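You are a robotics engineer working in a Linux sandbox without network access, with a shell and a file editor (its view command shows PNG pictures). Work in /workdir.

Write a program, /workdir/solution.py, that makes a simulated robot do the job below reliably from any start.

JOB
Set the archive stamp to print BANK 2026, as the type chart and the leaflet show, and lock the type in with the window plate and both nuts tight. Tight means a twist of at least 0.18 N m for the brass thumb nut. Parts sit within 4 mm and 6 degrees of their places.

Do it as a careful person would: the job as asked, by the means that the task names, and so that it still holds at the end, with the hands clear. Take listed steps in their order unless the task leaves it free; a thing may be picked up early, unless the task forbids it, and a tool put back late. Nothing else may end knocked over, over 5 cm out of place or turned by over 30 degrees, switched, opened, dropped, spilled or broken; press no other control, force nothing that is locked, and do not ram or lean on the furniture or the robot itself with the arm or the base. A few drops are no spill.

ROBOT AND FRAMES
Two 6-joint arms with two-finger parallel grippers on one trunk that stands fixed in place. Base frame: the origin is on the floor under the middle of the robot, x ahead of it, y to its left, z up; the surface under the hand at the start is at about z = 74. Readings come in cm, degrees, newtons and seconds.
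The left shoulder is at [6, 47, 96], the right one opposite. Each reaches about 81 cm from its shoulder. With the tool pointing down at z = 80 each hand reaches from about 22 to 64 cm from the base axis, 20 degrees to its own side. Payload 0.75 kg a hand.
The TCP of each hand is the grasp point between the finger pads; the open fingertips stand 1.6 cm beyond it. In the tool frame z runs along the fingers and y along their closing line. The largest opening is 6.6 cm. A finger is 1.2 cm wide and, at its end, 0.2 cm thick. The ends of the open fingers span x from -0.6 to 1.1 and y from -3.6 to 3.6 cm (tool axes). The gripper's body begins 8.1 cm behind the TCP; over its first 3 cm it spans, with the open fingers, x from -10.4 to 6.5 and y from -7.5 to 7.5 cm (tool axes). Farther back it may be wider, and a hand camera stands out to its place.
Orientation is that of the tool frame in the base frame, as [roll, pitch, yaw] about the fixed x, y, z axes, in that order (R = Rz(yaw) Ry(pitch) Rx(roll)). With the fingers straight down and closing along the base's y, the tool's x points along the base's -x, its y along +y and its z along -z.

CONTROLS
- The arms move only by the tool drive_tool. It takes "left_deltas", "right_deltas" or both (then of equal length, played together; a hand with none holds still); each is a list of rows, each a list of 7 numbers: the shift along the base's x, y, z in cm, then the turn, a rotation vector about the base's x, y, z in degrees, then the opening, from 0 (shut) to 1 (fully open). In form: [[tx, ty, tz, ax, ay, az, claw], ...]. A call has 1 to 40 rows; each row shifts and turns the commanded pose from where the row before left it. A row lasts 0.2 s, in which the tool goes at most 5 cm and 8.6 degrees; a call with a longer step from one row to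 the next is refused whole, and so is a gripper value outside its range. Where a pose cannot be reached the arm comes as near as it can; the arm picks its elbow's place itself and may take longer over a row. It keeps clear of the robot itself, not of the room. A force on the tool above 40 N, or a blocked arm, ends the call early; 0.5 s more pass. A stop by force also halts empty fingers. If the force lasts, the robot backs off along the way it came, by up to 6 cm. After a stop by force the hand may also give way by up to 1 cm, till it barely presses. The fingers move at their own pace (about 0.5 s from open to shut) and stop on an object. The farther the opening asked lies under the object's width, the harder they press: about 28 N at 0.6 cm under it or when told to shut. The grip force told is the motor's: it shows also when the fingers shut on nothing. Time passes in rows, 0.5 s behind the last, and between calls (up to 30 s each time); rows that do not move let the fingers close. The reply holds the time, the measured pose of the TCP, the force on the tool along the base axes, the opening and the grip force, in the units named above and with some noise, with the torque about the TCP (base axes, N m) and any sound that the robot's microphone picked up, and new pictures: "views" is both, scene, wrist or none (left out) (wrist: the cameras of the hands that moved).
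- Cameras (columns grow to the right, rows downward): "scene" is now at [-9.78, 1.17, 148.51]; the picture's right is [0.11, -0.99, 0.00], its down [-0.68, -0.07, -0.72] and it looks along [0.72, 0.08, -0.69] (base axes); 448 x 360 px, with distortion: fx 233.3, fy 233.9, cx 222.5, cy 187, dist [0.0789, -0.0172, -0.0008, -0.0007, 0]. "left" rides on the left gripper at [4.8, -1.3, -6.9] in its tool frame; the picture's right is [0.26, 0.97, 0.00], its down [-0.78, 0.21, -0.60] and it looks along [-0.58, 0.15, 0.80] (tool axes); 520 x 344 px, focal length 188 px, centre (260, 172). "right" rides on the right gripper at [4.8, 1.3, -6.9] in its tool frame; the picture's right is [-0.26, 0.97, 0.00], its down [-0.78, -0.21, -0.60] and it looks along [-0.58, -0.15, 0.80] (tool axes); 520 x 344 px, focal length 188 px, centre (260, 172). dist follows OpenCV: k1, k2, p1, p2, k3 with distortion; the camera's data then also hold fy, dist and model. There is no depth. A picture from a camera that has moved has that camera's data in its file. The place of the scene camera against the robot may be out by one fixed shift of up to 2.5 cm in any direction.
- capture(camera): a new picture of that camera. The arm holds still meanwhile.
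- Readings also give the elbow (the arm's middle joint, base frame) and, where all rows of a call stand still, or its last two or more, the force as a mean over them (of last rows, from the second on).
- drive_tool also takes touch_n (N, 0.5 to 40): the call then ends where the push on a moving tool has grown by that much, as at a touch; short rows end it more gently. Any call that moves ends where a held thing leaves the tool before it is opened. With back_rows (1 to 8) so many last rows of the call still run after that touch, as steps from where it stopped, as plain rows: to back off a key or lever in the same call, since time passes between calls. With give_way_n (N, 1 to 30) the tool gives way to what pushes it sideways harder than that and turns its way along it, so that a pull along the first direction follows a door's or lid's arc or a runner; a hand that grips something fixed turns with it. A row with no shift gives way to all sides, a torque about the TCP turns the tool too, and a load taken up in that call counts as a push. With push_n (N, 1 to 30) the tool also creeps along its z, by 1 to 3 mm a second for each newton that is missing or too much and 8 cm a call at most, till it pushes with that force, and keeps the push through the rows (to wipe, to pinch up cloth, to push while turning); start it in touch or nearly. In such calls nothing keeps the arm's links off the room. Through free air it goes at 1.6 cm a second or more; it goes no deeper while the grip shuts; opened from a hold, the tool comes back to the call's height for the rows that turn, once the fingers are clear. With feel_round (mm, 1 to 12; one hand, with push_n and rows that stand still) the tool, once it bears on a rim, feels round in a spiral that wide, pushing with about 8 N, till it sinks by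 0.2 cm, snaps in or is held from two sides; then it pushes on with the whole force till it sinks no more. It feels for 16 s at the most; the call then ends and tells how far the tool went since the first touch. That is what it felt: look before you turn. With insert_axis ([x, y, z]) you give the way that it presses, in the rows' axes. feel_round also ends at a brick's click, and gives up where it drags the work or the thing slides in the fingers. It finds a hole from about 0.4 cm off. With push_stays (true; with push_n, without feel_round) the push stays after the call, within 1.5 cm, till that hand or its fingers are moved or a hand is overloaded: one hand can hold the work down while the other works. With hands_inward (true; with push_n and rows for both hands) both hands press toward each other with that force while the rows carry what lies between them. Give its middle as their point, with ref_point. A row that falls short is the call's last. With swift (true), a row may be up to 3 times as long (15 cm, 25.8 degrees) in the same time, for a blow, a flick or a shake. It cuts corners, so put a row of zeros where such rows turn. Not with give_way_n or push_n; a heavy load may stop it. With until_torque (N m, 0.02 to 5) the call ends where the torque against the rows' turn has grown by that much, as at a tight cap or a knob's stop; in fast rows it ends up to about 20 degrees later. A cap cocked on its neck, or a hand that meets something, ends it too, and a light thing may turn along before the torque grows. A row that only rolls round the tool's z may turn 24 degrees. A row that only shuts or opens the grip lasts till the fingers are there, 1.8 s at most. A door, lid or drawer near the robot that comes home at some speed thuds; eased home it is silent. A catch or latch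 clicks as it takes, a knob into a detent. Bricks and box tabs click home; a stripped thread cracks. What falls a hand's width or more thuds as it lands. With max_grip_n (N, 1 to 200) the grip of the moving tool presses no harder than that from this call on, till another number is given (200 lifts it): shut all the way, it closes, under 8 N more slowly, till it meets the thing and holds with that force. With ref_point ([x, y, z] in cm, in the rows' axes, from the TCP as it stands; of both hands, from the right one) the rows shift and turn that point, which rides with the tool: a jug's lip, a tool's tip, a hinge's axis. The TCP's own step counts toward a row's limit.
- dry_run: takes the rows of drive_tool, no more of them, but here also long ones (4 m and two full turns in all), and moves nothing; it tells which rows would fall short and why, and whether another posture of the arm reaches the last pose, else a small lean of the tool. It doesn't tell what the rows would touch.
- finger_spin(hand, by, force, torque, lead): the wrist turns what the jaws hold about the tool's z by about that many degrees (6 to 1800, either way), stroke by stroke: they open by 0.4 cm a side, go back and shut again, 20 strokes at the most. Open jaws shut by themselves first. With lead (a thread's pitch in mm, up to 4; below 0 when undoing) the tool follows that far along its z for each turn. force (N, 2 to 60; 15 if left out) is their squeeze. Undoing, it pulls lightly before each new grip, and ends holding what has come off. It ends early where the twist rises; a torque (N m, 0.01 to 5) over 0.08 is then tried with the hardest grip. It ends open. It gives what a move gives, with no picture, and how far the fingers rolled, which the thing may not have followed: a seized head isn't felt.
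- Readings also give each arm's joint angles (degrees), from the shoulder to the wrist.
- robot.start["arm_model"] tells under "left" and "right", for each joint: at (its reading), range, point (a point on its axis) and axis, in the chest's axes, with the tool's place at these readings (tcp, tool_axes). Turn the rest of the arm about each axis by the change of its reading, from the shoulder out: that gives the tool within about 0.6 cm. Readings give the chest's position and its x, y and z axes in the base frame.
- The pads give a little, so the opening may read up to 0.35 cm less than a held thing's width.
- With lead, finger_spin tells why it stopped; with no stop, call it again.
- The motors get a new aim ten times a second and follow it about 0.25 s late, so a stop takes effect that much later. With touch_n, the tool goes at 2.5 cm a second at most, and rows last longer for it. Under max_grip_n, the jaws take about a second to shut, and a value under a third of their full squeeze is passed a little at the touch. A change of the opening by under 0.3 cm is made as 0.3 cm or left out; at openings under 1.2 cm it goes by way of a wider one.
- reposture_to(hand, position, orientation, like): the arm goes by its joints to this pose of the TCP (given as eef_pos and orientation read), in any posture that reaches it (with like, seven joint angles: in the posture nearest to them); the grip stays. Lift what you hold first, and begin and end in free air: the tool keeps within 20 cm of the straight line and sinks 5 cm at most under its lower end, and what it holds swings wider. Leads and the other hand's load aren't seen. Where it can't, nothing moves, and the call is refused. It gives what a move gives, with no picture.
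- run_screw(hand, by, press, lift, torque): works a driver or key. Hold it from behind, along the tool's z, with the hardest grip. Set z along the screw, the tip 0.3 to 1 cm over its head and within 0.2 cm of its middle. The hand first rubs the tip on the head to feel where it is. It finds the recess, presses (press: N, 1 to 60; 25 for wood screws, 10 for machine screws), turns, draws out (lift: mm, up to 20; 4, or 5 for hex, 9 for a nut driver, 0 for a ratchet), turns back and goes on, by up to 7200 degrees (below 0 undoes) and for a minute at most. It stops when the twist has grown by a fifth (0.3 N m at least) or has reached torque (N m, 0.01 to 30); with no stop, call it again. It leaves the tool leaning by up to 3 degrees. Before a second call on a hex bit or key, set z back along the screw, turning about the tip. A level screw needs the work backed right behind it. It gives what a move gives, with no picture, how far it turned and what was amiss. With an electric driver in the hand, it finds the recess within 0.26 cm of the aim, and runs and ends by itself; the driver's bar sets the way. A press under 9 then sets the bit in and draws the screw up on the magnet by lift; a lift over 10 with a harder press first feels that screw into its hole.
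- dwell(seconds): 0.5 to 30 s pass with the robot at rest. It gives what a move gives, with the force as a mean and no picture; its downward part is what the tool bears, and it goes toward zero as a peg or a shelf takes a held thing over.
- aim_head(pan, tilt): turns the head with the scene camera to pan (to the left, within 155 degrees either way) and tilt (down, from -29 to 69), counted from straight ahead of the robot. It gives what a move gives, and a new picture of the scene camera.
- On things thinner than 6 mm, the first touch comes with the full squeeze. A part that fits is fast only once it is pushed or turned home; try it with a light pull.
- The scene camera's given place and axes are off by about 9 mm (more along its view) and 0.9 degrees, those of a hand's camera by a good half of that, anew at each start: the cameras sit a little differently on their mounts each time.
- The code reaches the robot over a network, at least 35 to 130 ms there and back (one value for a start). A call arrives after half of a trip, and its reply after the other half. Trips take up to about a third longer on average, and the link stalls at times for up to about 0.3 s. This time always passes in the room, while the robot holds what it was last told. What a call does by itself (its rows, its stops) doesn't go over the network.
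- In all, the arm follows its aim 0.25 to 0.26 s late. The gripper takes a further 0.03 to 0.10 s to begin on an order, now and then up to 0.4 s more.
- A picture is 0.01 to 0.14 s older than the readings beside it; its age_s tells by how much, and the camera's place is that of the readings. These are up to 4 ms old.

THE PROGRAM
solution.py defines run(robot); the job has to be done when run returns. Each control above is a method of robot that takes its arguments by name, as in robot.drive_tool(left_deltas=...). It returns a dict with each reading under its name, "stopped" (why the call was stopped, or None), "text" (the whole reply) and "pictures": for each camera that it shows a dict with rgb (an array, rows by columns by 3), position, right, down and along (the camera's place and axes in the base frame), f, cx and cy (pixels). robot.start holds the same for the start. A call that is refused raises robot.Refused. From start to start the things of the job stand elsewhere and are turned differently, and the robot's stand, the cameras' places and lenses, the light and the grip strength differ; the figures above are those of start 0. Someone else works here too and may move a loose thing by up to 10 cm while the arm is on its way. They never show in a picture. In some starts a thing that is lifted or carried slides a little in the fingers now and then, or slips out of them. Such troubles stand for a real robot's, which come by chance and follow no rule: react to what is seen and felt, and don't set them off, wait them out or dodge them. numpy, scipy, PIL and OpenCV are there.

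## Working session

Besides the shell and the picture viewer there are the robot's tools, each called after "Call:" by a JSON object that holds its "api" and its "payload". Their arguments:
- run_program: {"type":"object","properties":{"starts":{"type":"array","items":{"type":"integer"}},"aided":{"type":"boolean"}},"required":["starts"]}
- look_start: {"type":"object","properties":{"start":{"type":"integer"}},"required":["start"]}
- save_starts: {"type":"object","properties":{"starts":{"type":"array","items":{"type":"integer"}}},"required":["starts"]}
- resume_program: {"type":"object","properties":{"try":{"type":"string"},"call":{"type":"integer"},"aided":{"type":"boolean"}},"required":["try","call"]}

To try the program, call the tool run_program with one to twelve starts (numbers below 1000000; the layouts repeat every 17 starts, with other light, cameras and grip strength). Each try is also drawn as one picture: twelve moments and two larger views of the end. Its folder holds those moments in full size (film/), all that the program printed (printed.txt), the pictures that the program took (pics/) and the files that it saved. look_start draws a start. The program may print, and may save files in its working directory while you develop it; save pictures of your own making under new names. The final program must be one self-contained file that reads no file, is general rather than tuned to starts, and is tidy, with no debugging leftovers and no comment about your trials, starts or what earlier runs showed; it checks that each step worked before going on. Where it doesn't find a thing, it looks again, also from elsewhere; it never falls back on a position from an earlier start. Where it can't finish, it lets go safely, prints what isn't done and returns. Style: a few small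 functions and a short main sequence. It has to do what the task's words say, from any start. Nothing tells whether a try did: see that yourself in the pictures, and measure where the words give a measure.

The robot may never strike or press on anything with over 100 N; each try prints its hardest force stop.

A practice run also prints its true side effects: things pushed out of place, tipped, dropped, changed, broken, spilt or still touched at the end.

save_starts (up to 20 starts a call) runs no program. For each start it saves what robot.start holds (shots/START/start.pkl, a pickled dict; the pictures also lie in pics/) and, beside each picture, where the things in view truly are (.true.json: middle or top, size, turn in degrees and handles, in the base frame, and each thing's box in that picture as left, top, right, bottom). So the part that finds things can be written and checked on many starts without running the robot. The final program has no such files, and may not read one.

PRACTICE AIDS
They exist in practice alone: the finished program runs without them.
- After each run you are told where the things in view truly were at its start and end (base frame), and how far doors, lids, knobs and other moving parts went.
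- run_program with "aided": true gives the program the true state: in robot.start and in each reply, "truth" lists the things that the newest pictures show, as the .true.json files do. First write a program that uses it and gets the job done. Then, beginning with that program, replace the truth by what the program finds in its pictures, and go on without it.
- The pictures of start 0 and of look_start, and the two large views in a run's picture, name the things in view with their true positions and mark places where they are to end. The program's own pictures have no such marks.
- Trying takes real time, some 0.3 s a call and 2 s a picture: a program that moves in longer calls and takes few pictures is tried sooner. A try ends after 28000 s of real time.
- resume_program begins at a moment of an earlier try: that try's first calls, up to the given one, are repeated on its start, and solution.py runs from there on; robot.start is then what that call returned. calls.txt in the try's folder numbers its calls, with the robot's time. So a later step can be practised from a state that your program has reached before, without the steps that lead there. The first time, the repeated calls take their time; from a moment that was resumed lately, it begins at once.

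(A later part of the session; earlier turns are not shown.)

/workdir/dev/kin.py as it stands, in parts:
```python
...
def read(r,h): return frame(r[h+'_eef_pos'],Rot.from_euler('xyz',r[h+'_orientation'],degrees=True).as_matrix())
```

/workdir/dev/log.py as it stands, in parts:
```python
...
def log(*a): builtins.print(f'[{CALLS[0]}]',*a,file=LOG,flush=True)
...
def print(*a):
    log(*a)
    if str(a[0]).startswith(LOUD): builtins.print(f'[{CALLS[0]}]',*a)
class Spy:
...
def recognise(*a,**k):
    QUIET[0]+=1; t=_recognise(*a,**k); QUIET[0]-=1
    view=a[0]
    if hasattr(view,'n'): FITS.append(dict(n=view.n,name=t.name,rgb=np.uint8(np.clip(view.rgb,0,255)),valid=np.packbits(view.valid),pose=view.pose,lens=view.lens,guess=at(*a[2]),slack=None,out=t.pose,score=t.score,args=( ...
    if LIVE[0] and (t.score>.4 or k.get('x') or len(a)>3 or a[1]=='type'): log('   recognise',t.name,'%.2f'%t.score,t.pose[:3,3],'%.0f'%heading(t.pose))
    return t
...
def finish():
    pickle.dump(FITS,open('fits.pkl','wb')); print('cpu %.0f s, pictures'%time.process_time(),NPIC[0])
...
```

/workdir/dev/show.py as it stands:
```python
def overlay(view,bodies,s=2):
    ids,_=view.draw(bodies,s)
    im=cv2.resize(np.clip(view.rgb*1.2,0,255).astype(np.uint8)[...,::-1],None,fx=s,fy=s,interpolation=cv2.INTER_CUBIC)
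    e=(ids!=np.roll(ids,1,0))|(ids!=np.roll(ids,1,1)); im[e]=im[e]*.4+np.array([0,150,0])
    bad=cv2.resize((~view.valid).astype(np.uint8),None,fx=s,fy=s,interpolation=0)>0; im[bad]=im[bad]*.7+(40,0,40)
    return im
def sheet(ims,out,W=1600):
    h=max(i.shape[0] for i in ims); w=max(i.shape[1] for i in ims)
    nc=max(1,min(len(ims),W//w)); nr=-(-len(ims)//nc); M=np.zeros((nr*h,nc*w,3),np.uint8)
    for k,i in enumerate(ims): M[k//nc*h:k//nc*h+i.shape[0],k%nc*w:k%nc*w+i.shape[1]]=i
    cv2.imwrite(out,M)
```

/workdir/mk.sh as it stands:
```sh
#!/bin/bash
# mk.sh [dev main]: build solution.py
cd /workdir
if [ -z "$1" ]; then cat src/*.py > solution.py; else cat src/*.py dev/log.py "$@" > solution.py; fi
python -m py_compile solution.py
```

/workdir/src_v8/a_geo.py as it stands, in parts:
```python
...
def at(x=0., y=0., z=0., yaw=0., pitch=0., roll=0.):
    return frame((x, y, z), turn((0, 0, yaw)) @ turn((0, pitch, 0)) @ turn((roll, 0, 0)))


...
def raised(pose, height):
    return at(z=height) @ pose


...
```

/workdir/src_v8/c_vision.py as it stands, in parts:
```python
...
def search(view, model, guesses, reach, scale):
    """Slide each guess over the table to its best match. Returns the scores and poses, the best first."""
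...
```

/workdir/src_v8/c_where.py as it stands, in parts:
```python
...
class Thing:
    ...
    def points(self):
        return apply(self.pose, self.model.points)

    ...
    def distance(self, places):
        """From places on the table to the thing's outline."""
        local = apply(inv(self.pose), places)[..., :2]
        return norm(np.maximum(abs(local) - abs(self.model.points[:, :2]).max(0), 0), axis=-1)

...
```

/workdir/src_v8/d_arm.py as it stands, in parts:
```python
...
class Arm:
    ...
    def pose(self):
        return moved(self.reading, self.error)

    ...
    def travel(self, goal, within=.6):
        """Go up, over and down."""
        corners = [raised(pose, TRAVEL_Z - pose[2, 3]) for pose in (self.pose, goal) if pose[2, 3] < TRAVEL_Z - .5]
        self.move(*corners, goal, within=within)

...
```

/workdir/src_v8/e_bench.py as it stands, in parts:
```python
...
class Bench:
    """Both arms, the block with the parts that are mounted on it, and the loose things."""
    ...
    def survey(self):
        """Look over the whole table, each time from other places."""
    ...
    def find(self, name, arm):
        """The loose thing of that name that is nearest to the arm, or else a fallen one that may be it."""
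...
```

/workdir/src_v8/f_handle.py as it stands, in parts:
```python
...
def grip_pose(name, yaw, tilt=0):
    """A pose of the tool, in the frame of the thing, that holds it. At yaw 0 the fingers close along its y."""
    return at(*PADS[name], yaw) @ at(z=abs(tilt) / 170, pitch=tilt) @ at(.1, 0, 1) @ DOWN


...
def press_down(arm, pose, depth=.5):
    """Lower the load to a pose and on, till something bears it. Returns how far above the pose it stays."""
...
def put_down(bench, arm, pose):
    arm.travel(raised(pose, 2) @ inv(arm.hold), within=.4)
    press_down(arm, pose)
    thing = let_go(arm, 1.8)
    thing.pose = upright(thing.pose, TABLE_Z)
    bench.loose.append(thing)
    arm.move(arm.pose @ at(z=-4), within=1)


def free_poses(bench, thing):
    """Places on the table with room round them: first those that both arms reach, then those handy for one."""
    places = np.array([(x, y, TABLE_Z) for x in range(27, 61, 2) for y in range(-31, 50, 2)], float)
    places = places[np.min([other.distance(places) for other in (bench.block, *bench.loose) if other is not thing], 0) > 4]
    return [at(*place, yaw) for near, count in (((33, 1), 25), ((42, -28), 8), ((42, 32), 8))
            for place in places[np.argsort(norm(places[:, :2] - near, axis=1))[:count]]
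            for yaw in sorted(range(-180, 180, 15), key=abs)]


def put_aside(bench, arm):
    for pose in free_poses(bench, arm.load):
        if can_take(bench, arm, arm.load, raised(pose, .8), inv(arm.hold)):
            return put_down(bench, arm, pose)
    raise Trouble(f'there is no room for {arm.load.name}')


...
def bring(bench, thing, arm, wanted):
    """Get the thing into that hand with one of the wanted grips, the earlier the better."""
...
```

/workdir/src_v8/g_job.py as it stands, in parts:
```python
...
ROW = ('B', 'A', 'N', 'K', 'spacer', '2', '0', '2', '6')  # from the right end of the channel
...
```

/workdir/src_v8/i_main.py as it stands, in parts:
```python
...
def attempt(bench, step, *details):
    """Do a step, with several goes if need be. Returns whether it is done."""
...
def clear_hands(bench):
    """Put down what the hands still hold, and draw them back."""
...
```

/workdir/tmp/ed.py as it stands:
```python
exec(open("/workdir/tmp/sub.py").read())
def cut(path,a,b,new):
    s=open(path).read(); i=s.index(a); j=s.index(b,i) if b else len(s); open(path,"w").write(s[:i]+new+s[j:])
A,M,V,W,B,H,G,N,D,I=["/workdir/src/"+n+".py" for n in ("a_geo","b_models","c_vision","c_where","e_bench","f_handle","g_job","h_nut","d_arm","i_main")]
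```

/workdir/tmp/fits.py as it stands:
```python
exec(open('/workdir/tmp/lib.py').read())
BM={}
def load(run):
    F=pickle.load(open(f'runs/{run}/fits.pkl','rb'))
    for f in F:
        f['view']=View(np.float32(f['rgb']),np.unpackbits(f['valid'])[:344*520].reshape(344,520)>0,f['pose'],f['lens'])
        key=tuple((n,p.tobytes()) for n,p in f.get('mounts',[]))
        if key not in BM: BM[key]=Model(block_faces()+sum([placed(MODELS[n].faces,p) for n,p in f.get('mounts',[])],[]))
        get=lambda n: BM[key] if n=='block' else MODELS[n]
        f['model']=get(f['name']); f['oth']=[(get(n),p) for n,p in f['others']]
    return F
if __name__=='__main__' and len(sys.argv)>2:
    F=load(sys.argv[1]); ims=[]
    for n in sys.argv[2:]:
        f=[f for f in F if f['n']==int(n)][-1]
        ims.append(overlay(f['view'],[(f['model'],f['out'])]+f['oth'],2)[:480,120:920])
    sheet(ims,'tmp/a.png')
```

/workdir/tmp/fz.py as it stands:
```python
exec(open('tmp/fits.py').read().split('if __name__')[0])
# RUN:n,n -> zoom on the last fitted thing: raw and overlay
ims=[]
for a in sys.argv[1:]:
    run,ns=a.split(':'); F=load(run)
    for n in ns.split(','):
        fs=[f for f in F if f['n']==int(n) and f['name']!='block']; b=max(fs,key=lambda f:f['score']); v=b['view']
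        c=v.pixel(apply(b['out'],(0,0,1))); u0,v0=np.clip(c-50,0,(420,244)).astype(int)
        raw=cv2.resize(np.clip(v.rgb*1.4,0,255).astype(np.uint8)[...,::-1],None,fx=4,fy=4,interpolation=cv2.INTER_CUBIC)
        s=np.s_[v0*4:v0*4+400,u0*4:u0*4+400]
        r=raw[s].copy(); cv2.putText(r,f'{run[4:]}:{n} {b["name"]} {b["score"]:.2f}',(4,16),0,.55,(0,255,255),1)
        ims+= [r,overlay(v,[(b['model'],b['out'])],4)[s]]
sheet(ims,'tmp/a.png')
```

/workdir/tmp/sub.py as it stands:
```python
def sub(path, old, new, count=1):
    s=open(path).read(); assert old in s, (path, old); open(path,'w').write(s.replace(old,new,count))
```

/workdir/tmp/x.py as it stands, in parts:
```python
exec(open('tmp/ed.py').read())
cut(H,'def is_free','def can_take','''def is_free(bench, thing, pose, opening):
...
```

```bash
cd /workdir; for s in 123 124 125 126 127 128; do f=runs/070_start$s/dev.txt; echo "== $s"; grep -h "drift" $f | awk '{printf "%s/%s ",$3,$4}'; echo; grep -h "above" $f | awk '{printf "%s ",$3}'; echo; grep -h "wring" $f | sed 's/.*wring//' | tr '\n' ' '; echo; grep -h "collar\|thread" $f | sed 's/^[^ ]* *//; s/rise \([^ ]*\).*/rise \1/' | tr '\n' ';'; echo; echo "wiggles $(grep -c wiggled $f); max force $(grep FORCE $f | sed 's/.*\[\(.*\)\].*/\1/' | awk '{m=sqrt($1*$1+$2*$2+$3*$3); if(m>x)x=m} END{print x}')"; done
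```

```text
== 123
0.24/0.10 0.37/0.20 0.44/0.30 0.22/0.27 0.29/0.28 0.24/0.26 0.47/0.35 0.32/0.33 
0.14 0.17 0.23 0.14 0.10 0.22 0.08 0.41 0.10 
 [0.39] 22.4  [0.21 0.23 0.18 0.13 0.12 0.19 0.35] 22.5  [0.26 0.24 0.20 0.18 0.13 0.15 0.24 0.36] 22.3  [0.17 0.25 0.33] 22.1  [0.35] 21.7  [0.21 0.20 0.14 0.08 0.08 0.19 0.26 0.31] 22.0  [0.17 0.28 0.33] 22.3  [0.10 0.31] 21.7 
collar -0.018;thread [0.07 -0.13 -0.27] rise 0.19;collar -0.046;thread [0.08 -0.02 -0.43] rise 0.22;
wiggles 2; max force 34.187
== 124
0.27/0.11 0.19/0.14 0.40/0.24 0.22/0.23 0.28/0.25 0.23/0.24 0.26/0.25 0.42/0.32 
-0.05 0.09 -0.08 0.19 0.04 -0.05 -0.02 -0.10 0.14 
 [0.19 0.29 0.44] 33.6  [0.21 0.18 0.37] 32.8  [0.24 0.22 0.31] 33.5  [0.32] 32.8  [0.19 0.23 0.35] 33.1  [0.25 0.13 0.39] 33.3  [0.25 0.04 0.25 0.37] 32.2  [0.26 0.14 0.11 0.38] 32.7 
collar -0.049;thread [0.09 -0.11 -0.31] rise 0.28;collar -0.043;thread [0.17 -0.01 -0.46] rise -0.38;
wiggles 3; max force 37.8852
== 125
0.12/0.05 0.30/0.15 0.47/0.28 0.30/0.29 0.22/0.26 0.27/0.26 0.14/0.21 0.28/0.24 
0.19 0.16 0.16 0.17 0.11 0.18 0.12 0.11 0.14 
 [0.21 0.38] 32.5  [0.14 0.25 0.39] 33.2  [0.11 0.26 0.36] 32.9  [0.22 0.13 0.39] 33.3  [0.11 0.14 0.40] 33.2  [0.14 0.22 0.40] 32.7  [0.14 0.15 0.36] 33.3  [0.20 0.16 0.31] 33.0 
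collar -0.041;thread [0.45 -0.37 0.06] rise 1.11;collar -0.040;thread [0.09 0.07 -0.36] rise 0.13;collar -0.052;thread [0.11 -0.04 -0.41] rise 0.56;
wiggles 3; max force 33.9654
== 126
0.19/0.08 0.22/0.13 -0.04/0.06 0.05/0.06 0.02/0.04 -0.07/-0.00 -0.10/-0.04 0.14/0.03 
0.14 -0.14 0.05 -0.10 -0.27 -0.11 -0.16 -0.02 -0.02 
 [0.06 0.01 0.16 0.36] 20.9  [0.02 0.04 0.13 0.39] 20.7  [0.22 0.19 0.13 0.07 0.03 0.18 0.26 0.26] 20.7  [0.24 0.21 0.18 0.11 0.00 0.18 0.35] 21.0  [0.09 0.02 0.24 0.30] 20.7  [0.07 0.02 0.23 0.16 0.31] 20.9  [0.30] 20.9  [0.31] 20.2 
collar -0.025;thread [0.03 -0.01 -0.34] rise 0.13;collar -0.037;thread [-0.02 -0.03 -0.40] rise 0.04;
wiggles 3; max force 30.2624
== 127
0.26/0.10 0.35/0.20 0.64/0.38 0.39/0.38 0.53/0.44 0.37/0.41 0.34/0.38 0.49/0.43 
0.21 0.14 0.10 0.20 0.20 0.01 -0.02 0.04 0.07 
 [0.23 0.20 0.42] 33.2  [0.23 0.24 0.40] 33.5  [0.26 0.34] 32.8  [0.23 0.43] 33.0  [0.08 0.09 0.35] 32.9  [0.20 0.19 0.38] 32.7  [0.18 0.42] 33.1  [0.27 0.40] 32.7 
collar -0.034;thread [0.16 -0.04 -0.35] rise 0.27;collar -0.060;thread [0.06 -0.15 -0.46] rise 0.16;
wiggles 3; max force 35.3965
== 128
0.19/0.08 0.15/0.10 0.37/0.21 0.23/0.22 0.28/0.24 0.30/0.26 0.14/0.21 0.26/0.23 
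-0.02 0.15 0.01 0.13 0.23 0.05 -0.13 0.09 0.06 
 [0.18 0.29] 24.7  [0.16 0.25 0.47] 24.7  [0.27 0.35] 24.7  [0.28 0.34] 25.2  [0.12 0.17 0.45] 25.1  [0.14 0.13 0.31] 25.2  [0.15 0.32] 25.1  [0.18 0.39] 25.2 
collar -0.032;thread [0.26 -0.12 -0.28] rise 0.18;collar -0.034;thread [0.06 -0.08 -0.45] rise 0.28;
wiggles 2; max force 32.0634
```

View /workdir/runs/070_start127/film.png

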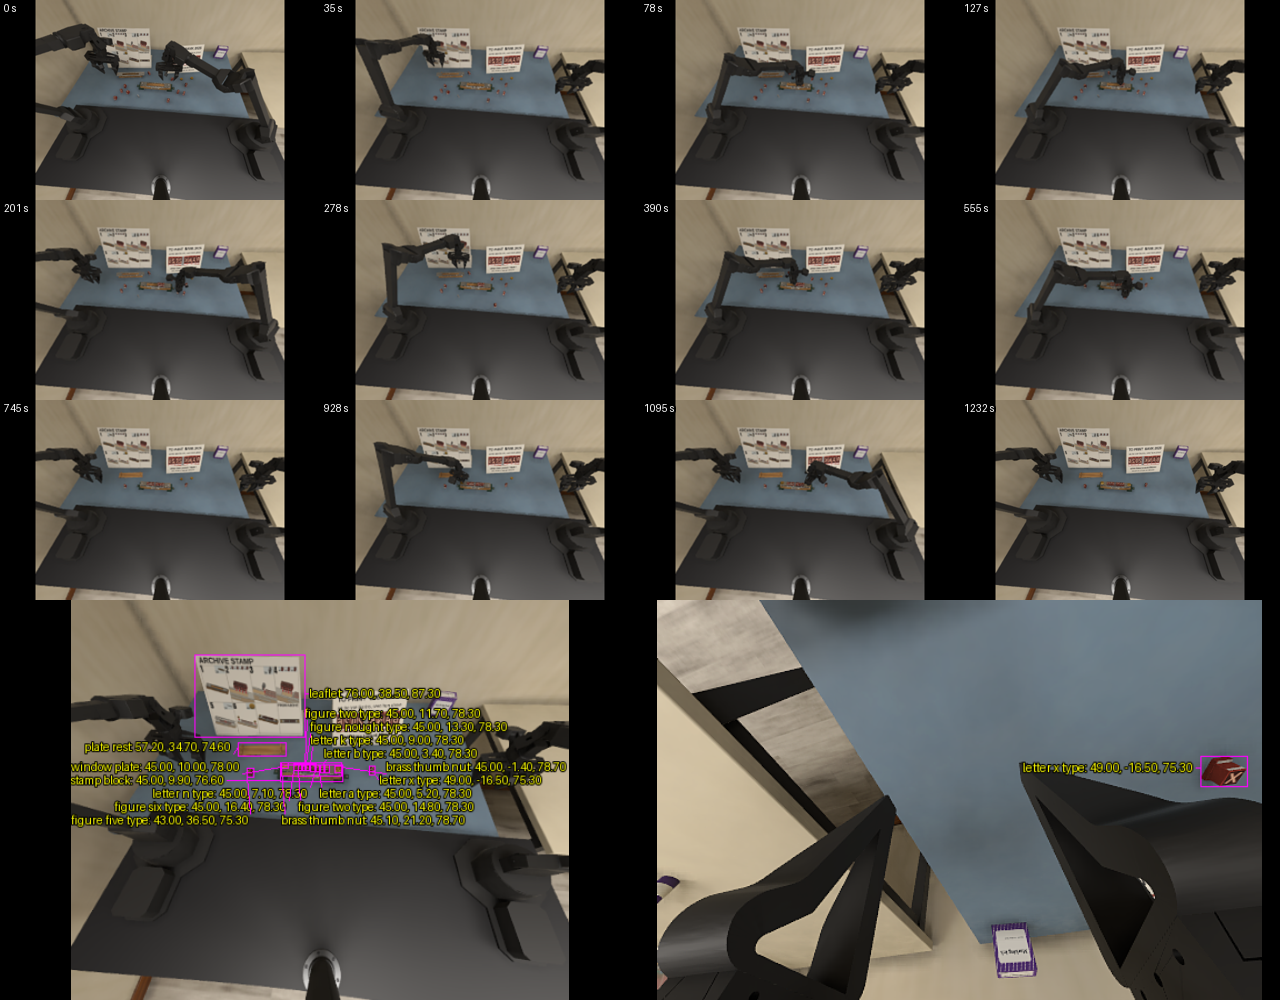

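```bash
cd /workdir && python - <<'E'
import glob,re
for f in sorted(glob.glob('runs/0[5-7]*/dev.txt')):
    L=open(f).read().split('\n'); w=None
    for i,l in enumerate(L):
        m=re.search(r'grip 0 ([\d.]+)',l)
        if m: w=m.group(1); g=l.split(']')[0][1:]
        if 'STOPPED' in l and 'left the tool' in l:
            prev=[x for x in L[:i] if ' to [' in x][-1]
            ok=any('set and locked' in x for x in L)
            print(f[5:17],l.split(']')[0][1:],'grip at',g,'w',w,re.search(r'row \d+',l).group(0),prev[prev.index('to'):][:26],'OK' if ok else '-')
E
```

```text
051_start4/d 428 grip at 422 w 2.49 row 1 to [44.18 -1.00 81.15] off -Traceback (most recent call last):
  File "<stdin>", line 8, in <module>
IndexError: list index out of range
```

```bash
cd /workdir && python - <<'E'
import glob,re
for f in sorted(glob.glob('runs/0[5-7]*/dev.txt')):
    L=open(f).read().split('\n'); w=g=None
    for i,l in enumerate(L):
        m=re.search(r'grip 0 ([\d.]+)',l)
        if m: w=m.group(1); g=l.split(']')[0][1:]
        if 'STOPPED' in l and 'left the tool' in l:
            prev=([' to [?']+[x for x in L[:i] if ' to [' in x])[-1]
            ok=any('set and locked' in x for x in L)
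            print(f[5:17],l.split(']')[0][1:],'grip at',g,'w',w,re.search(r'row \d+',l).group(0),prev[prev.index('to'):][:24],'OK' if ok else '-')
E
```

```text
051_start4/d 428 grip at 422 w 2.49 row 1 to [44.18 -1.00 81.15] o -
055_start4/d 519 grip at 518 w 2.52 row 4 to [? -
057_start101 527 grip at 526 w 2.44 row 4 to [32.64 0.86 75.95] of -
057_start105 674 grip at 673 w 2.46 row 4 to [44.83 -0.93 81.04] o -
062_start106 430 grip at 427 w 2.48 row 8 to [32.21 2.09 79.47] of OK
062_start109 449 grip at 448 w 2.44 row 4 to [57.34 -1.97 75.88] o OK
063_start118 556 grip at 555 w 2.51 row 4 to [33.90 1.79 75.95] of OK
063_start121 462 grip at 297 w 4.51 row 16 to [45.37 14.04 79.19] o -
064_start116 471 grip at 468 w 2.48 row 13 to [33.34 1.38 79.50] of -
064_start121 585 grip at 584 w 2.42 row 27 to [44.87 -1.51 80.35] o OK
068_start101 162 grip at 161 w 2.41 row 5 to [33.42 3.59 76.12] of -
069_start116 534 grip at 532 w 2.48 row 6 to [33.93 -1.69 79.05] o -
069_start116 740 grip at 738 w 2.48 row 4 to [33.56 -4.04 79.61] o -
070_start126 478 grip at 477 w 2.43 row 9 to [45.72 21.30 80.37] o OK
070_start127 580 grip at 579 w 2.41 row 20 to [45.04 -2.09 80.36] o OK
```

```bash
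cd /workdir && grep -H "Trouble" runs/05[6-9]*/dev.txt runs/06[0-4]*/dev.txt | sed 's/runs\///; s/\/dev.txt//; s/the commanded pose is now.*//' | awk -F'Trouble: ' '{k=substr($1,1,12); if(k!=p){printf "\n%s:",k; p=k; n=0}; n++; if(n<=4) printf " %s %s",substr($1,index($1,"[")),substr($2,1,48)}' | cut -c1-260
```

```text
056_start4:[: [544]  the nut does not go onto the stud.
057_start100: [568]  stopped in row 1 (right hand): the force on the 
057_start101: [50]  B is no longer where it was. [528]  stopped in row 4 (left hand): the held thing lef [629]  the nut is not on its stud. [813]  the nut does not get tight.
057_start102: [64]  B does not go into the channel. [80]  stopped in row 6 (left hand): the force on the t
057_start103: [330]  the fingers missed plate.
057_start104: [203]  0 is no longer where it was.
057_start105: [46]  B was not found. [107]  B does not go into the channel. [132]  B does not go into the channel. [154]  A is no longer where it was.
062_start106: [187]  spacer does not go into the channel. [200]  spacer does not go into the channel. [316]  2 did not lie in its place. [431]  stopped in row 8 (left hand): the held thing lef
062_start108: [76]  the fingers missed A. [251]  2 is no longer where it was. [411]  the left hand is held back.
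062_start109: [74]  B did not lie in its place. [253]  0 is no longer where it was. [450]  stopped in row 4 (right hand): the held thing le
062_start110: [255]  2 is not in the fingers as it should be. [303]  6 does not go into the channel. [315]  6 does not go into the channel.
062_start111: [531]  stopped in row 2 (right hand): the force on the 
063_start114: [256]  the left hand is held back. [265]  the left hand is held back. [288]  the left hand is held back. [297]  the left hand is held back.
063_start115: [94]  N is no longer where it was.
063_start116: [313]  the fingers missed plate. [358]  plate was not found. [406]  plate is no longer where it was. [453]  plate is no longer where it was.
063_start117: [109]  N is no longer where it was. [351]  plate is out of reach. [395]  plate is out of reach. [439]  plate is out of reach.
063_start118: [231]  2 is no longer where it was. [401]  nut is no longer where it was. [557]  stopped in row 4 (right hand): the held thing le [637]  the fingers do not get round the nut.
063_start119: [50]  B is no longer where it was.
063_start120: [253]  6 is no longer where it was.
063_start121: [349]  the plate does not go down over the studs. [402]  the plate does not go down over the studs. [434]  the plate does not go over the type. [463]  stopped in row 16 (left hand): the held thing le
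063_start122: [46]  B was not found.
064_start114: [72]  A is no longer where it was. [148]  stopped in row 7 (left hand): the force on the t [302]  0 did not lie in its place. [386]  6 does not go into the channel.
064_start116: [472]  stopped in row 13 (right hand): the held thing l [601]  the nut is not on its stud. [649]  the stamp block is not in sight. [695]  the stamp block is not in sight.
064_start117: [277]  6 is no longer where it was.
064_start121: [88]  stopped in row 7 (left hand): the force on the t [122]  stopped in row 7 (left hand): the force on the t
```

```bash
cd /workdir && cat > dev/t_fall.py <<'E'
def topple(bench,name,yaw):
    thing=bench.find(name,bench.left); arm=bench.left
    bring(bench, thing, arm, [grip_pose(thing.name, yaw + side, tilt) for side, tilt in ((180, 40), (0, -40))])
    (x, y, _) = inv(arm.hold)[:3, 2]; ext=thing.model.points.max(0); length=ext[0] if yaw%180==0 else ext[1]
    arm.hold = arm.hold @ at(0, 0, ext[2] / 2, np.degrees(np.arctan2(y, x)), -82) @ at(z=-length)
    put_aside(bench, arm)
def run(robot):
    robot=Spy(robot)
    try:
        bench=Bench(robot); bench.survey()
        for name,yaw in (('B',0),('N',90),('spacer',90)):
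            try: topple(bench,name,yaw)
            except Trouble as e: builtins.print('prep',name,e)
        bench.survey(); builtins.print(CALLS[0],'prepared',[t.name for t in bench.loose])
        for name in ROW[:5]:
            if not attempt(bench,set_type,name): builtins.print('GAVE UP'); break
        clear_hands(bench)
    except Exception: builtins.print(traceback.format_exc())
    finish()
E
cat > tmp/e.py <<'E'
exec(open('tmp/ed.py').read())
sub('dev/log.py',"""(t.score>.4 or k.get('x')""","""(t.score>.5 or k.get('x')""")
sub('dev/log.py',""" or len(a)>3 or a[1]=='type')""",""" or len(a)>3 or a[1]=='type' and 0)""")
E
python tmp/e.py; ./mk.sh dev/t_fall.py
```

```text
(no output)
```

Call:
{"api": "run_program", "payload": {"starts": [125]}}

```text
start 125: the program ran to its end; ended at 356 s after 179 calls; force stops 0; side effects: none; picture: runs/071_start125/film.png
truly, at the start (base frame, cm): letter b type middle [51.1, 26.6, 75.3], turned -66.0 degrees; letter a type middle [56.3, 0.6, 75.3], turned -92.0 degrees; letter n type middle [35.1, 36.4, 75.3], turned -78.0 degrees; letter k type middle [49.5, -21.6, 75.3], turned -88.0 degrees; type spacer middle [36.3, 25.7, 75.0], turned -113.0 degrees; figure two type middle [41.2, -11.5, 75.3], turned -97.0 degrees; figure nought type middle [36.6, 31.8, 75.3], turned -115.0 degrees; figure two type middle [38.2, 45.7, 75.3], turned -73.0 degrees; figure six type middle [49.8, -12.0, 75.3], turned -108.0 degrees; window plate middle [58.9, 36.3, 75.5], turned -85.0 degrees; brass thumb nut middle [62.5, -4.0, 74.5], turned 71.0 degrees; brass thumb nut middle [56.0, -13.9, 74.5], turned 67.0 degrees; figure five type middle [43.0, 36.5, 75.3], turned -86.0 degrees; stamp block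 middle [45.0, 10.0, 76.6], turned -90.0 degrees; letter x type middle [49.0, -16.5, 75.3], turned -97.0 degrees; plate rest middle [58.9, 36.3, 74.6], turned -85.0 degrees
truly, at the end (base frame, cm): letter b type middle [34.5, 4.2, 75.3], turned -16.0 degrees; letter a type middle [56.3, 0.6, 75.3], turned -92.0 degrees; letter n type middle [33.6, 0.2, 74.9], turned 178.0 degrees; letter k type middle [49.5, -21.6, 75.3], turned -88.0 degrees; type spacer middle [43.9, 30.2, 74.5], turned -138.0 degrees; figure two type middle [41.2, -11.5, 75.3], turned -97.0 degrees; figure nought type middle [36.6, 31.8, 75.3], turned -115.0 degrees; figure two type middle [38.2, 45.7, 75.3], turned -73.0 degrees; figure six type middle [49.8, -12.0, 75.3], turned -108.0 degrees; window plate middle [58.9, 36.3, 75.5], turned -85.0 degrees; brass thumb nut middle [62.5, -4.0, 74.5], turned 71.0 degrees; brass thumb nut middle [56.0, -13.9, 74.5], turned 67.0 degrees; figure five type middle [43.0, 36.5, 75.3], turned -86.0 degrees; plate rest middle [58.9, 36.3, 74.6], turned -85.0 degrees; letter x type middle [49.0, -16.5, 75.3], turned -97.0 degrees; stamp block middle [45.0, 10.0, 76.6], turned -90.0 degrees
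127 prepared ['plate', '2', '5', '0', 'A', 'nut', '2', '6', 'nut', 'X', 'K']
[137] Trouble: the left hand is held back.
[142] Trouble: the left hand is held back.
[147] Trouble: the left hand is held back.
[152] Trouble: the left hand is held back.
[157] Trouble: the left hand is held back.
[162] Trouble: the left hand is held back.
[167] Trouble: the left hand is held back.
[176] Trouble: type on its right side is no longer where it was.
GAVE UP
[179] cpu 66 s, pictures 50
```

```bash
cd /workdir && f=runs/071_start125/dev.txt; sed 's/ sag .*//' $f | grep -v "error\|grip " | awk -F'[][]' '($2>=127 && $2<=143) || $2>=168' | cut -c1-130 | head -60; python tmp/fz.py 071_start125:130,132
```

```text
[127]    find_plate 0.69 [13.50 26.00 -0.20] 6.0
[127]    recognise type on its right side 0.91 [35.13 9.97 74.00] -95
[127]    recognise type on its right side 0.50 [34.41 2.60 74.00] -100
[127]    recognise type on its right side 0.61 [34.75 3.04 74.00] 178
[127]    recognise type on its left side 0.87 [35.18 10.01 74.00] -95
[127]    recognise type on its left side 0.50 [34.57 2.63 74.00] -99
[127]    recognise type on its left side 0.61 [34.75 3.04 74.00] 178
[127]    recognise type on its front 0.52 [34.12 9.07 74.00] 6
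[127]    recognise type on its front 0.62 [34.03 2.49 74.00] 70
[127]    recognise type on its front 0.61 [34.05 3.05 74.00] -110
[127]    recognise type on its back 0.89 [34.12 2.74 74.00] -110
[127]    recognise type on its face 0.56 [34.24 8.86 74.00] -173
[127]    recognise type on its face 0.53 [34.50 2.35 74.00] 69
[128]   l to [35.17 10.42 83.30] off [0.12 0.20 -0.17 0.31 0.58 0.22] w 3.87
[129]    recognise type on its right side 0.75 [33.95 9.40 74.00] -93
[129]    fit type on its right side 0.92 [0.05 0.03 0.47 -1.21 0.71 0.44]
[130]   l to [34.00 9.80 79.30] off [-0.15 -0.03 0.05 0.04 0.25 -0.03] w 3.87
[131]    fit type on its right side 0.91 [-0.08 0.01 -0.03 -0.76 0.75 0.04]
[132]   l to [34.01 9.89 75.80] off [-0.11 0.16 -0.02 0.38 0.08 -0.02] w 3.87
[134]   l to [33.99 10.04 79.26] off [0.04 -0.01 -0.32 0.20 0.29 0.21] w 2.11
[135]   l to [33.00 1.60 77.76] off [-0.44 -0.71 1.10 -1.30 -0.28 -0.76] w 2.08
[136]   l to [33.00 1.60 77.76] off [-0.34 -0.67 1.07 -1.24 -0.39 0.05] w 2.08
[137] Trouble: the left hand is held back.
[138]   l to [32.63 0.97 82.85] off [-0.14 0.13 -0.27 0.30 0.20 -0.09] w 2.08
[140]   l to [32.40 1.00 77.76] off [-0.21 -0.54 1.13 -1.14 -0.46 -0.53] w 2.08
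[141]   l to [32.40 1.00 77.76] off [-0.18 -0.62 1.09 -1.36 -0.57 -0.03] w 2.08
[142] Trouble: the left hand is held back.
[143]   l to [32.10 0.33 82.85] off [0.05 0.14 -0.09 -0.01 -0.30 0.30] w 2.08
[168]   l to [32.63 0.55 82.60] off [-0.01 -0.07 -0.15 -0.20 -0.00 -0.10] w 2.08
[170]   l to [32.40 1.00 77.76] off [0.10 0.02 0.45 -0.25 -0.37 -0.33] w 2.08
[171]   l to [32.40 1.00 75.26] off [0.13 -0.19 0.54 -0.58 -0.36 0.37] w 2.08
[174]   l to [32.55 0.75 79.96] off [-0.00 0.03 -0.03 0.09 0.10 0.20] w 3.87
[174]    recognise type on its right side 0.91 [35.13 9.97 74.00] -95
[174]    recognise type on its right side 0.50 [34.41 2.60 74.00] -100
[174]    recognise type on its right side 0.61 [34.75 3.04 74.00] 178
[174]    recognise type on its left side 0.87 [35.18 10.01 74.00] -95
[174]    recognise type on its left side 0.50 [34.57 2.63 74.00] -99
[174]    recognise type on its left side 0.61 [34.75 3.04 74.00] 178
[174]    recognise type on its front 0.52 [34.12 9.07 74.00] 6
[174]    recognise type on its front 0.62 [34.03 2.49 74.00] 70
[174]    recognise type on its front 0.61 [34.05 3.05 74.00] -110
[174]    recognise type on its back 0.89 [34.12 2.74 74.00] -110
[174]    recognise type on its face 0.56 [34.24 8.86 74.00] -173
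[174]    recognise type on its face 0.53 [34.50 2.35 74.00] 69
[175]   l to [35.17 10.42 83.30] off [0.06 -0.10 0.39 -0.04 -0.41 -0.35] w 3.87
[176]    recognise type on its right side 0.29 [35.13 6.40 74.00] -105
[176] Trouble: type on its right side is no longer where it was.
[178]   l to [31.98 46.99 91.00] off [-0.19 0.13 0.49 -0.17 -1.09 0.28] w 6.58
[179] cpu 66 s, pictures 50Traceback (most recent call last):
  File "/workdir/tmp/fz.py", line 7, in <module>
    fs=[f for f in F if f['n']==int(n) and f['name']!='block']; b=max(fs,key=lambda f:f['score']); v=b['view']
                                                                  ~~~^^^^^^^^^^^^^^^^^^^^^^^^^^^^
ValueError: max() iterable argument is empty
```

View /workdir/tmp/a.png

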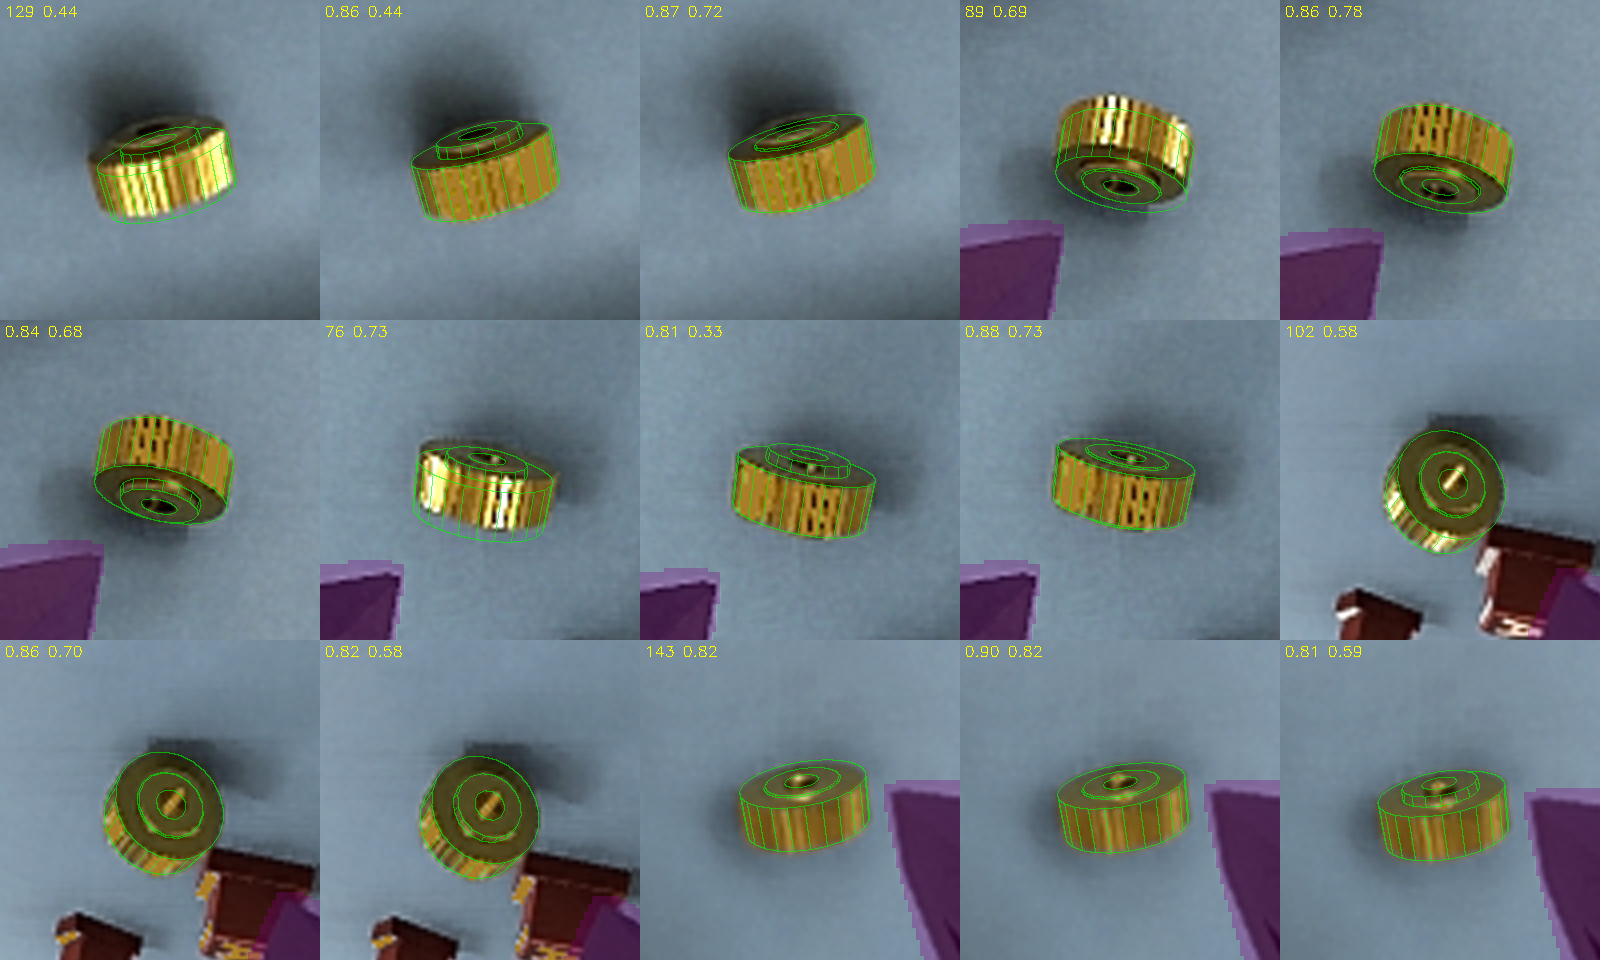

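```bash
cd /workdir && cat > tmp/e.py <<'E'
exec(open('tmp/ed.py').read())
sub(H,'''    places = places[np.min([other.distance(places) for other in (bench.block, *bench.loose) if other is not thing], 0) > 4]
''','''    room = [other.distance(places) for other in (bench.block, *bench.loose) if other is not thing]
    places = places[np.min(room + [norm(places - spot, axis=1) - 1.5 for spot in bench.unexplained], 0) > 4]
''')
sub(H,'''    arm.travel(raised(pose, 2) @ inv(arm.hold), within=.4)
    press_down(arm, pose)
''','''    try:
        arm.travel(raised(pose, 2) @ inv(arm.hold), within=.4)
    except Trouble:
        bench.unexplained.append(pose[:3, 3])  # something may be in the way there
        raise
    press_down(arm, pose)
''')
E
python tmp/e.py; ./mk.sh dev/t_fall.py
```

```text
(no output)
```

Call:
{"api": "run_program", "payload": {"starts": [125,128]}}

```text
start 125: the program ran to its end; ended at 1278 s after 735 calls; force stops 0; side effects: none; picture: runs/072_start125/film.png
truly, at the start (base frame, cm): letter b type middle [51.1, 26.6, 75.3], turned -66.0 degrees; letter a type middle [56.3, 0.6, 75.3], turned -92.0 degrees; letter n type middle [35.1, 36.4, 75.3], turned -78.0 degrees; letter k type middle [49.5, -21.6, 75.3], turned -88.0 degrees; type spacer middle [36.3, 25.7, 75.0], turned -113.0 degrees; figure two type middle [41.2, -11.5, 75.3], turned -97.0 degrees; figure nought type middle [36.6, 31.8, 75.3], turned -115.0 degrees; figure two type middle [38.2, 45.7, 75.3], turned -73.0 degrees; figure six type middle [49.8, -12.0, 75.3], turned -108.0 degrees; window plate middle [58.9, 36.3, 75.5], turned -85.0 degrees; brass thumb nut middle [62.5, -4.0, 74.5], turned 71.0 degrees; brass thumb nut middle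 [56.0, -13.9, 74.5], turned 67.0 degrees; figure five type middle [43.0, 36.5, 75.3], turned -86.0 degrees; stamp block middle [45.0, 10.0, 76.6], turned -90.0 degrees; letter x type middle [49.0, -16.5, 75.3], turned -97.0 degrees; plate rest middle [58.9, 36.3, 74.6], turned -85.0 degrees
truly, at the end (base frame, cm): letter b type middle [44.9, 3.3, 78.3], turned -90.0 degrees; letter a type middle [44.9, 5.2, 78.3], turned -90.0 degrees; letter n type middle [45.0, 7.1, 78.3], turned -90.0 degrees; letter k type middle [45.0, 8.9, 78.3], turned -89.0 degrees; type spacer middle [43.9, 30.1, 74.5], turned -138.0 degrees; figure two type middle [41.2, -11.5, 75.3], turned -97.0 degrees; figure nought type middle [36.6, 31.8, 75.3], turned -115.0 degrees; figure two type middle [38.2, 45.7, 75.3], turned -73.0 degrees; figure six type middle [49.8, -12.0, 75.3], turned -108.0 degrees; window plate middle [58.9, 36.3, 75.5], turned -85.0 degrees; brass thumb nut middle [62.5, -4.0, 74.5], turned 71.0 degrees; brass thumb nut middle [56.0, -13.9, 74.5], turned 67.0 degrees; figure five type middle [43.0, 36.5, 75.3], turned -86.0 degrees; plate rest middle [58.9, 36.3, 74.6], turned -85.0 degrees; letter x type middle [49.0, -16.5, 75.3], turned -97.0 degrees; stamp block middle [44.9, 9.9, 76.6], turned -90.0 degrees
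127 prepared ['plate', '2', '5', '0', 'A', 'nut', '2', '6', 'nut', 'X', 'K']
[146] Trouble: the left hand is held back.
[201] Trouble: the right hand is held back.
[424] Trouble: spacer was not found.
[468] Trouble: spacer was not found.
[512] Trouble: spacer was not found.
[556] Trouble: spacer was not found.
[600] Trouble: spacer was not found.
[644] Trouble: spacer was not found.
[688] Trouble: spacer was not found.
[732] Trouble: spacer was not found.
GAVE UP
[735] cpu 242 s, pictures 279

start 128: the program ran to its end; ended at 264 s after 149 calls; force stops 0; side effects: none; picture: runs/072_start128/film.png
truly, at the start (base frame, cm): letter b type middle [49.0, 36.4, 75.3], turned -85.0 degrees; letter a type middle [30.3, 2.8, 75.3], turned -122.0 degrees; letter n type middle [33.9, 45.1, 75.3], turned -48.0 degrees; letter k type middle [42.7, -22.8, 75.3], turned -105.0 degrees; type spacer middle [33.9, 18.3, 75.0], turned -119.0 degrees; figure two type middle [36.7, -4.5, 75.3], turned -75.0 degrees; figure nought type middle [53.9, 29.9, 75.3], turned -72.0 degrees; figure two type middle [48.9, 30.9, 75.3], turned -91.0 degrees; figure six type middle [47.3, -9.2, 75.3], turned -67.0 degrees; window plate middle [60.6, 26.2, 75.5], turned -88.0 degrees; brass thumb nut middle [59.3, -4.4, 74.5], turned 85.0 degrees; brass thumb nut middle [67.4, -10.4, 74.5], turned 56.0 degrees; figure five type middle [43.0, 36.5, 75.3], turned -86.0 degrees; stamp block middle [45.0, 10.0, 76.6], turned -90.0 degrees; letter x type middle [49.0, -16.5, 75.3], turned -97.0 degrees; plate rest middle [60.6, 26.2, 74.6], turned -88.0 degrees
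truly, at the end (base frame, cm): letter b type middle [29.6, -2.4, 75.3], turned -13.0 degrees; letter a type middle [30.3, 2.8, 75.3], turned -122.0 degrees; letter n type middle [35.5, 1.1, 74.9], turned 95.0 degrees; letter k type middle [42.7, -22.8, 75.3], turned -105.0 degrees; figure two type middle [36.7, -4.5, 75.3], turned -75.0 degrees; figure nought type middle [53.9, 29.9, 75.3], turned -72.0 degrees; figure two type middle [48.9, 30.9, 75.3], turned -91.0 degrees; figure six type middle [47.3, -9.2, 75.3], turned -67.0 degrees; window plate middle [60.6, 26.2, 75.5], turned -88.0 degrees; plate rest middle [60.6, 26.2, 74.6], turned -88.0 degrees; stamp block middle [45.0, 10.0, 76.6], turned -90.0 degrees; leaflet middle [76.4, 39.3, 87.3], turned -91.0 degrees; figure five type middle [43.0, 36.5, 75.3], turned -86.0 degrees; letter x type middle [49.0, -16.5, 75.3], turned -97.0 degrees
prep spacer the left hand is held back
Traceback (most recent call last):
  File "solution.py", line 1524, in run
    bench.survey(); builtins.print(CALLS[0],'prepared',[t.name for t in bench.loose])
    ~~~~~~~~~~~~^^
  File "solution.py", line 812, in survey
    arm.travel(viewpoint(arm, x - abs(aside), y + aside, 14 + aside / 2), within=1.5)
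    ~~~~~~~~~~^^^^^^^^^^^^^^^^^^^^^^^^^^^^^^^^^^^^^^^^^^^^^^^^^^^^^^^^^^^^^^^^^^^^^^^
  File "solution.py", line 747, in travel
    self.move(*corners, goal, within=within)
    ~~~~~~~~~^^^^^^^^^^^^^^^^^^^^^^^^^^^^^^^
  File "solution.py", line 724, in move
    raise Trouble(f'the {self.side} hand is held back')
<run_path>.Trouble: the left hand is held back

[149] cpu 14 s, pictures 45
```

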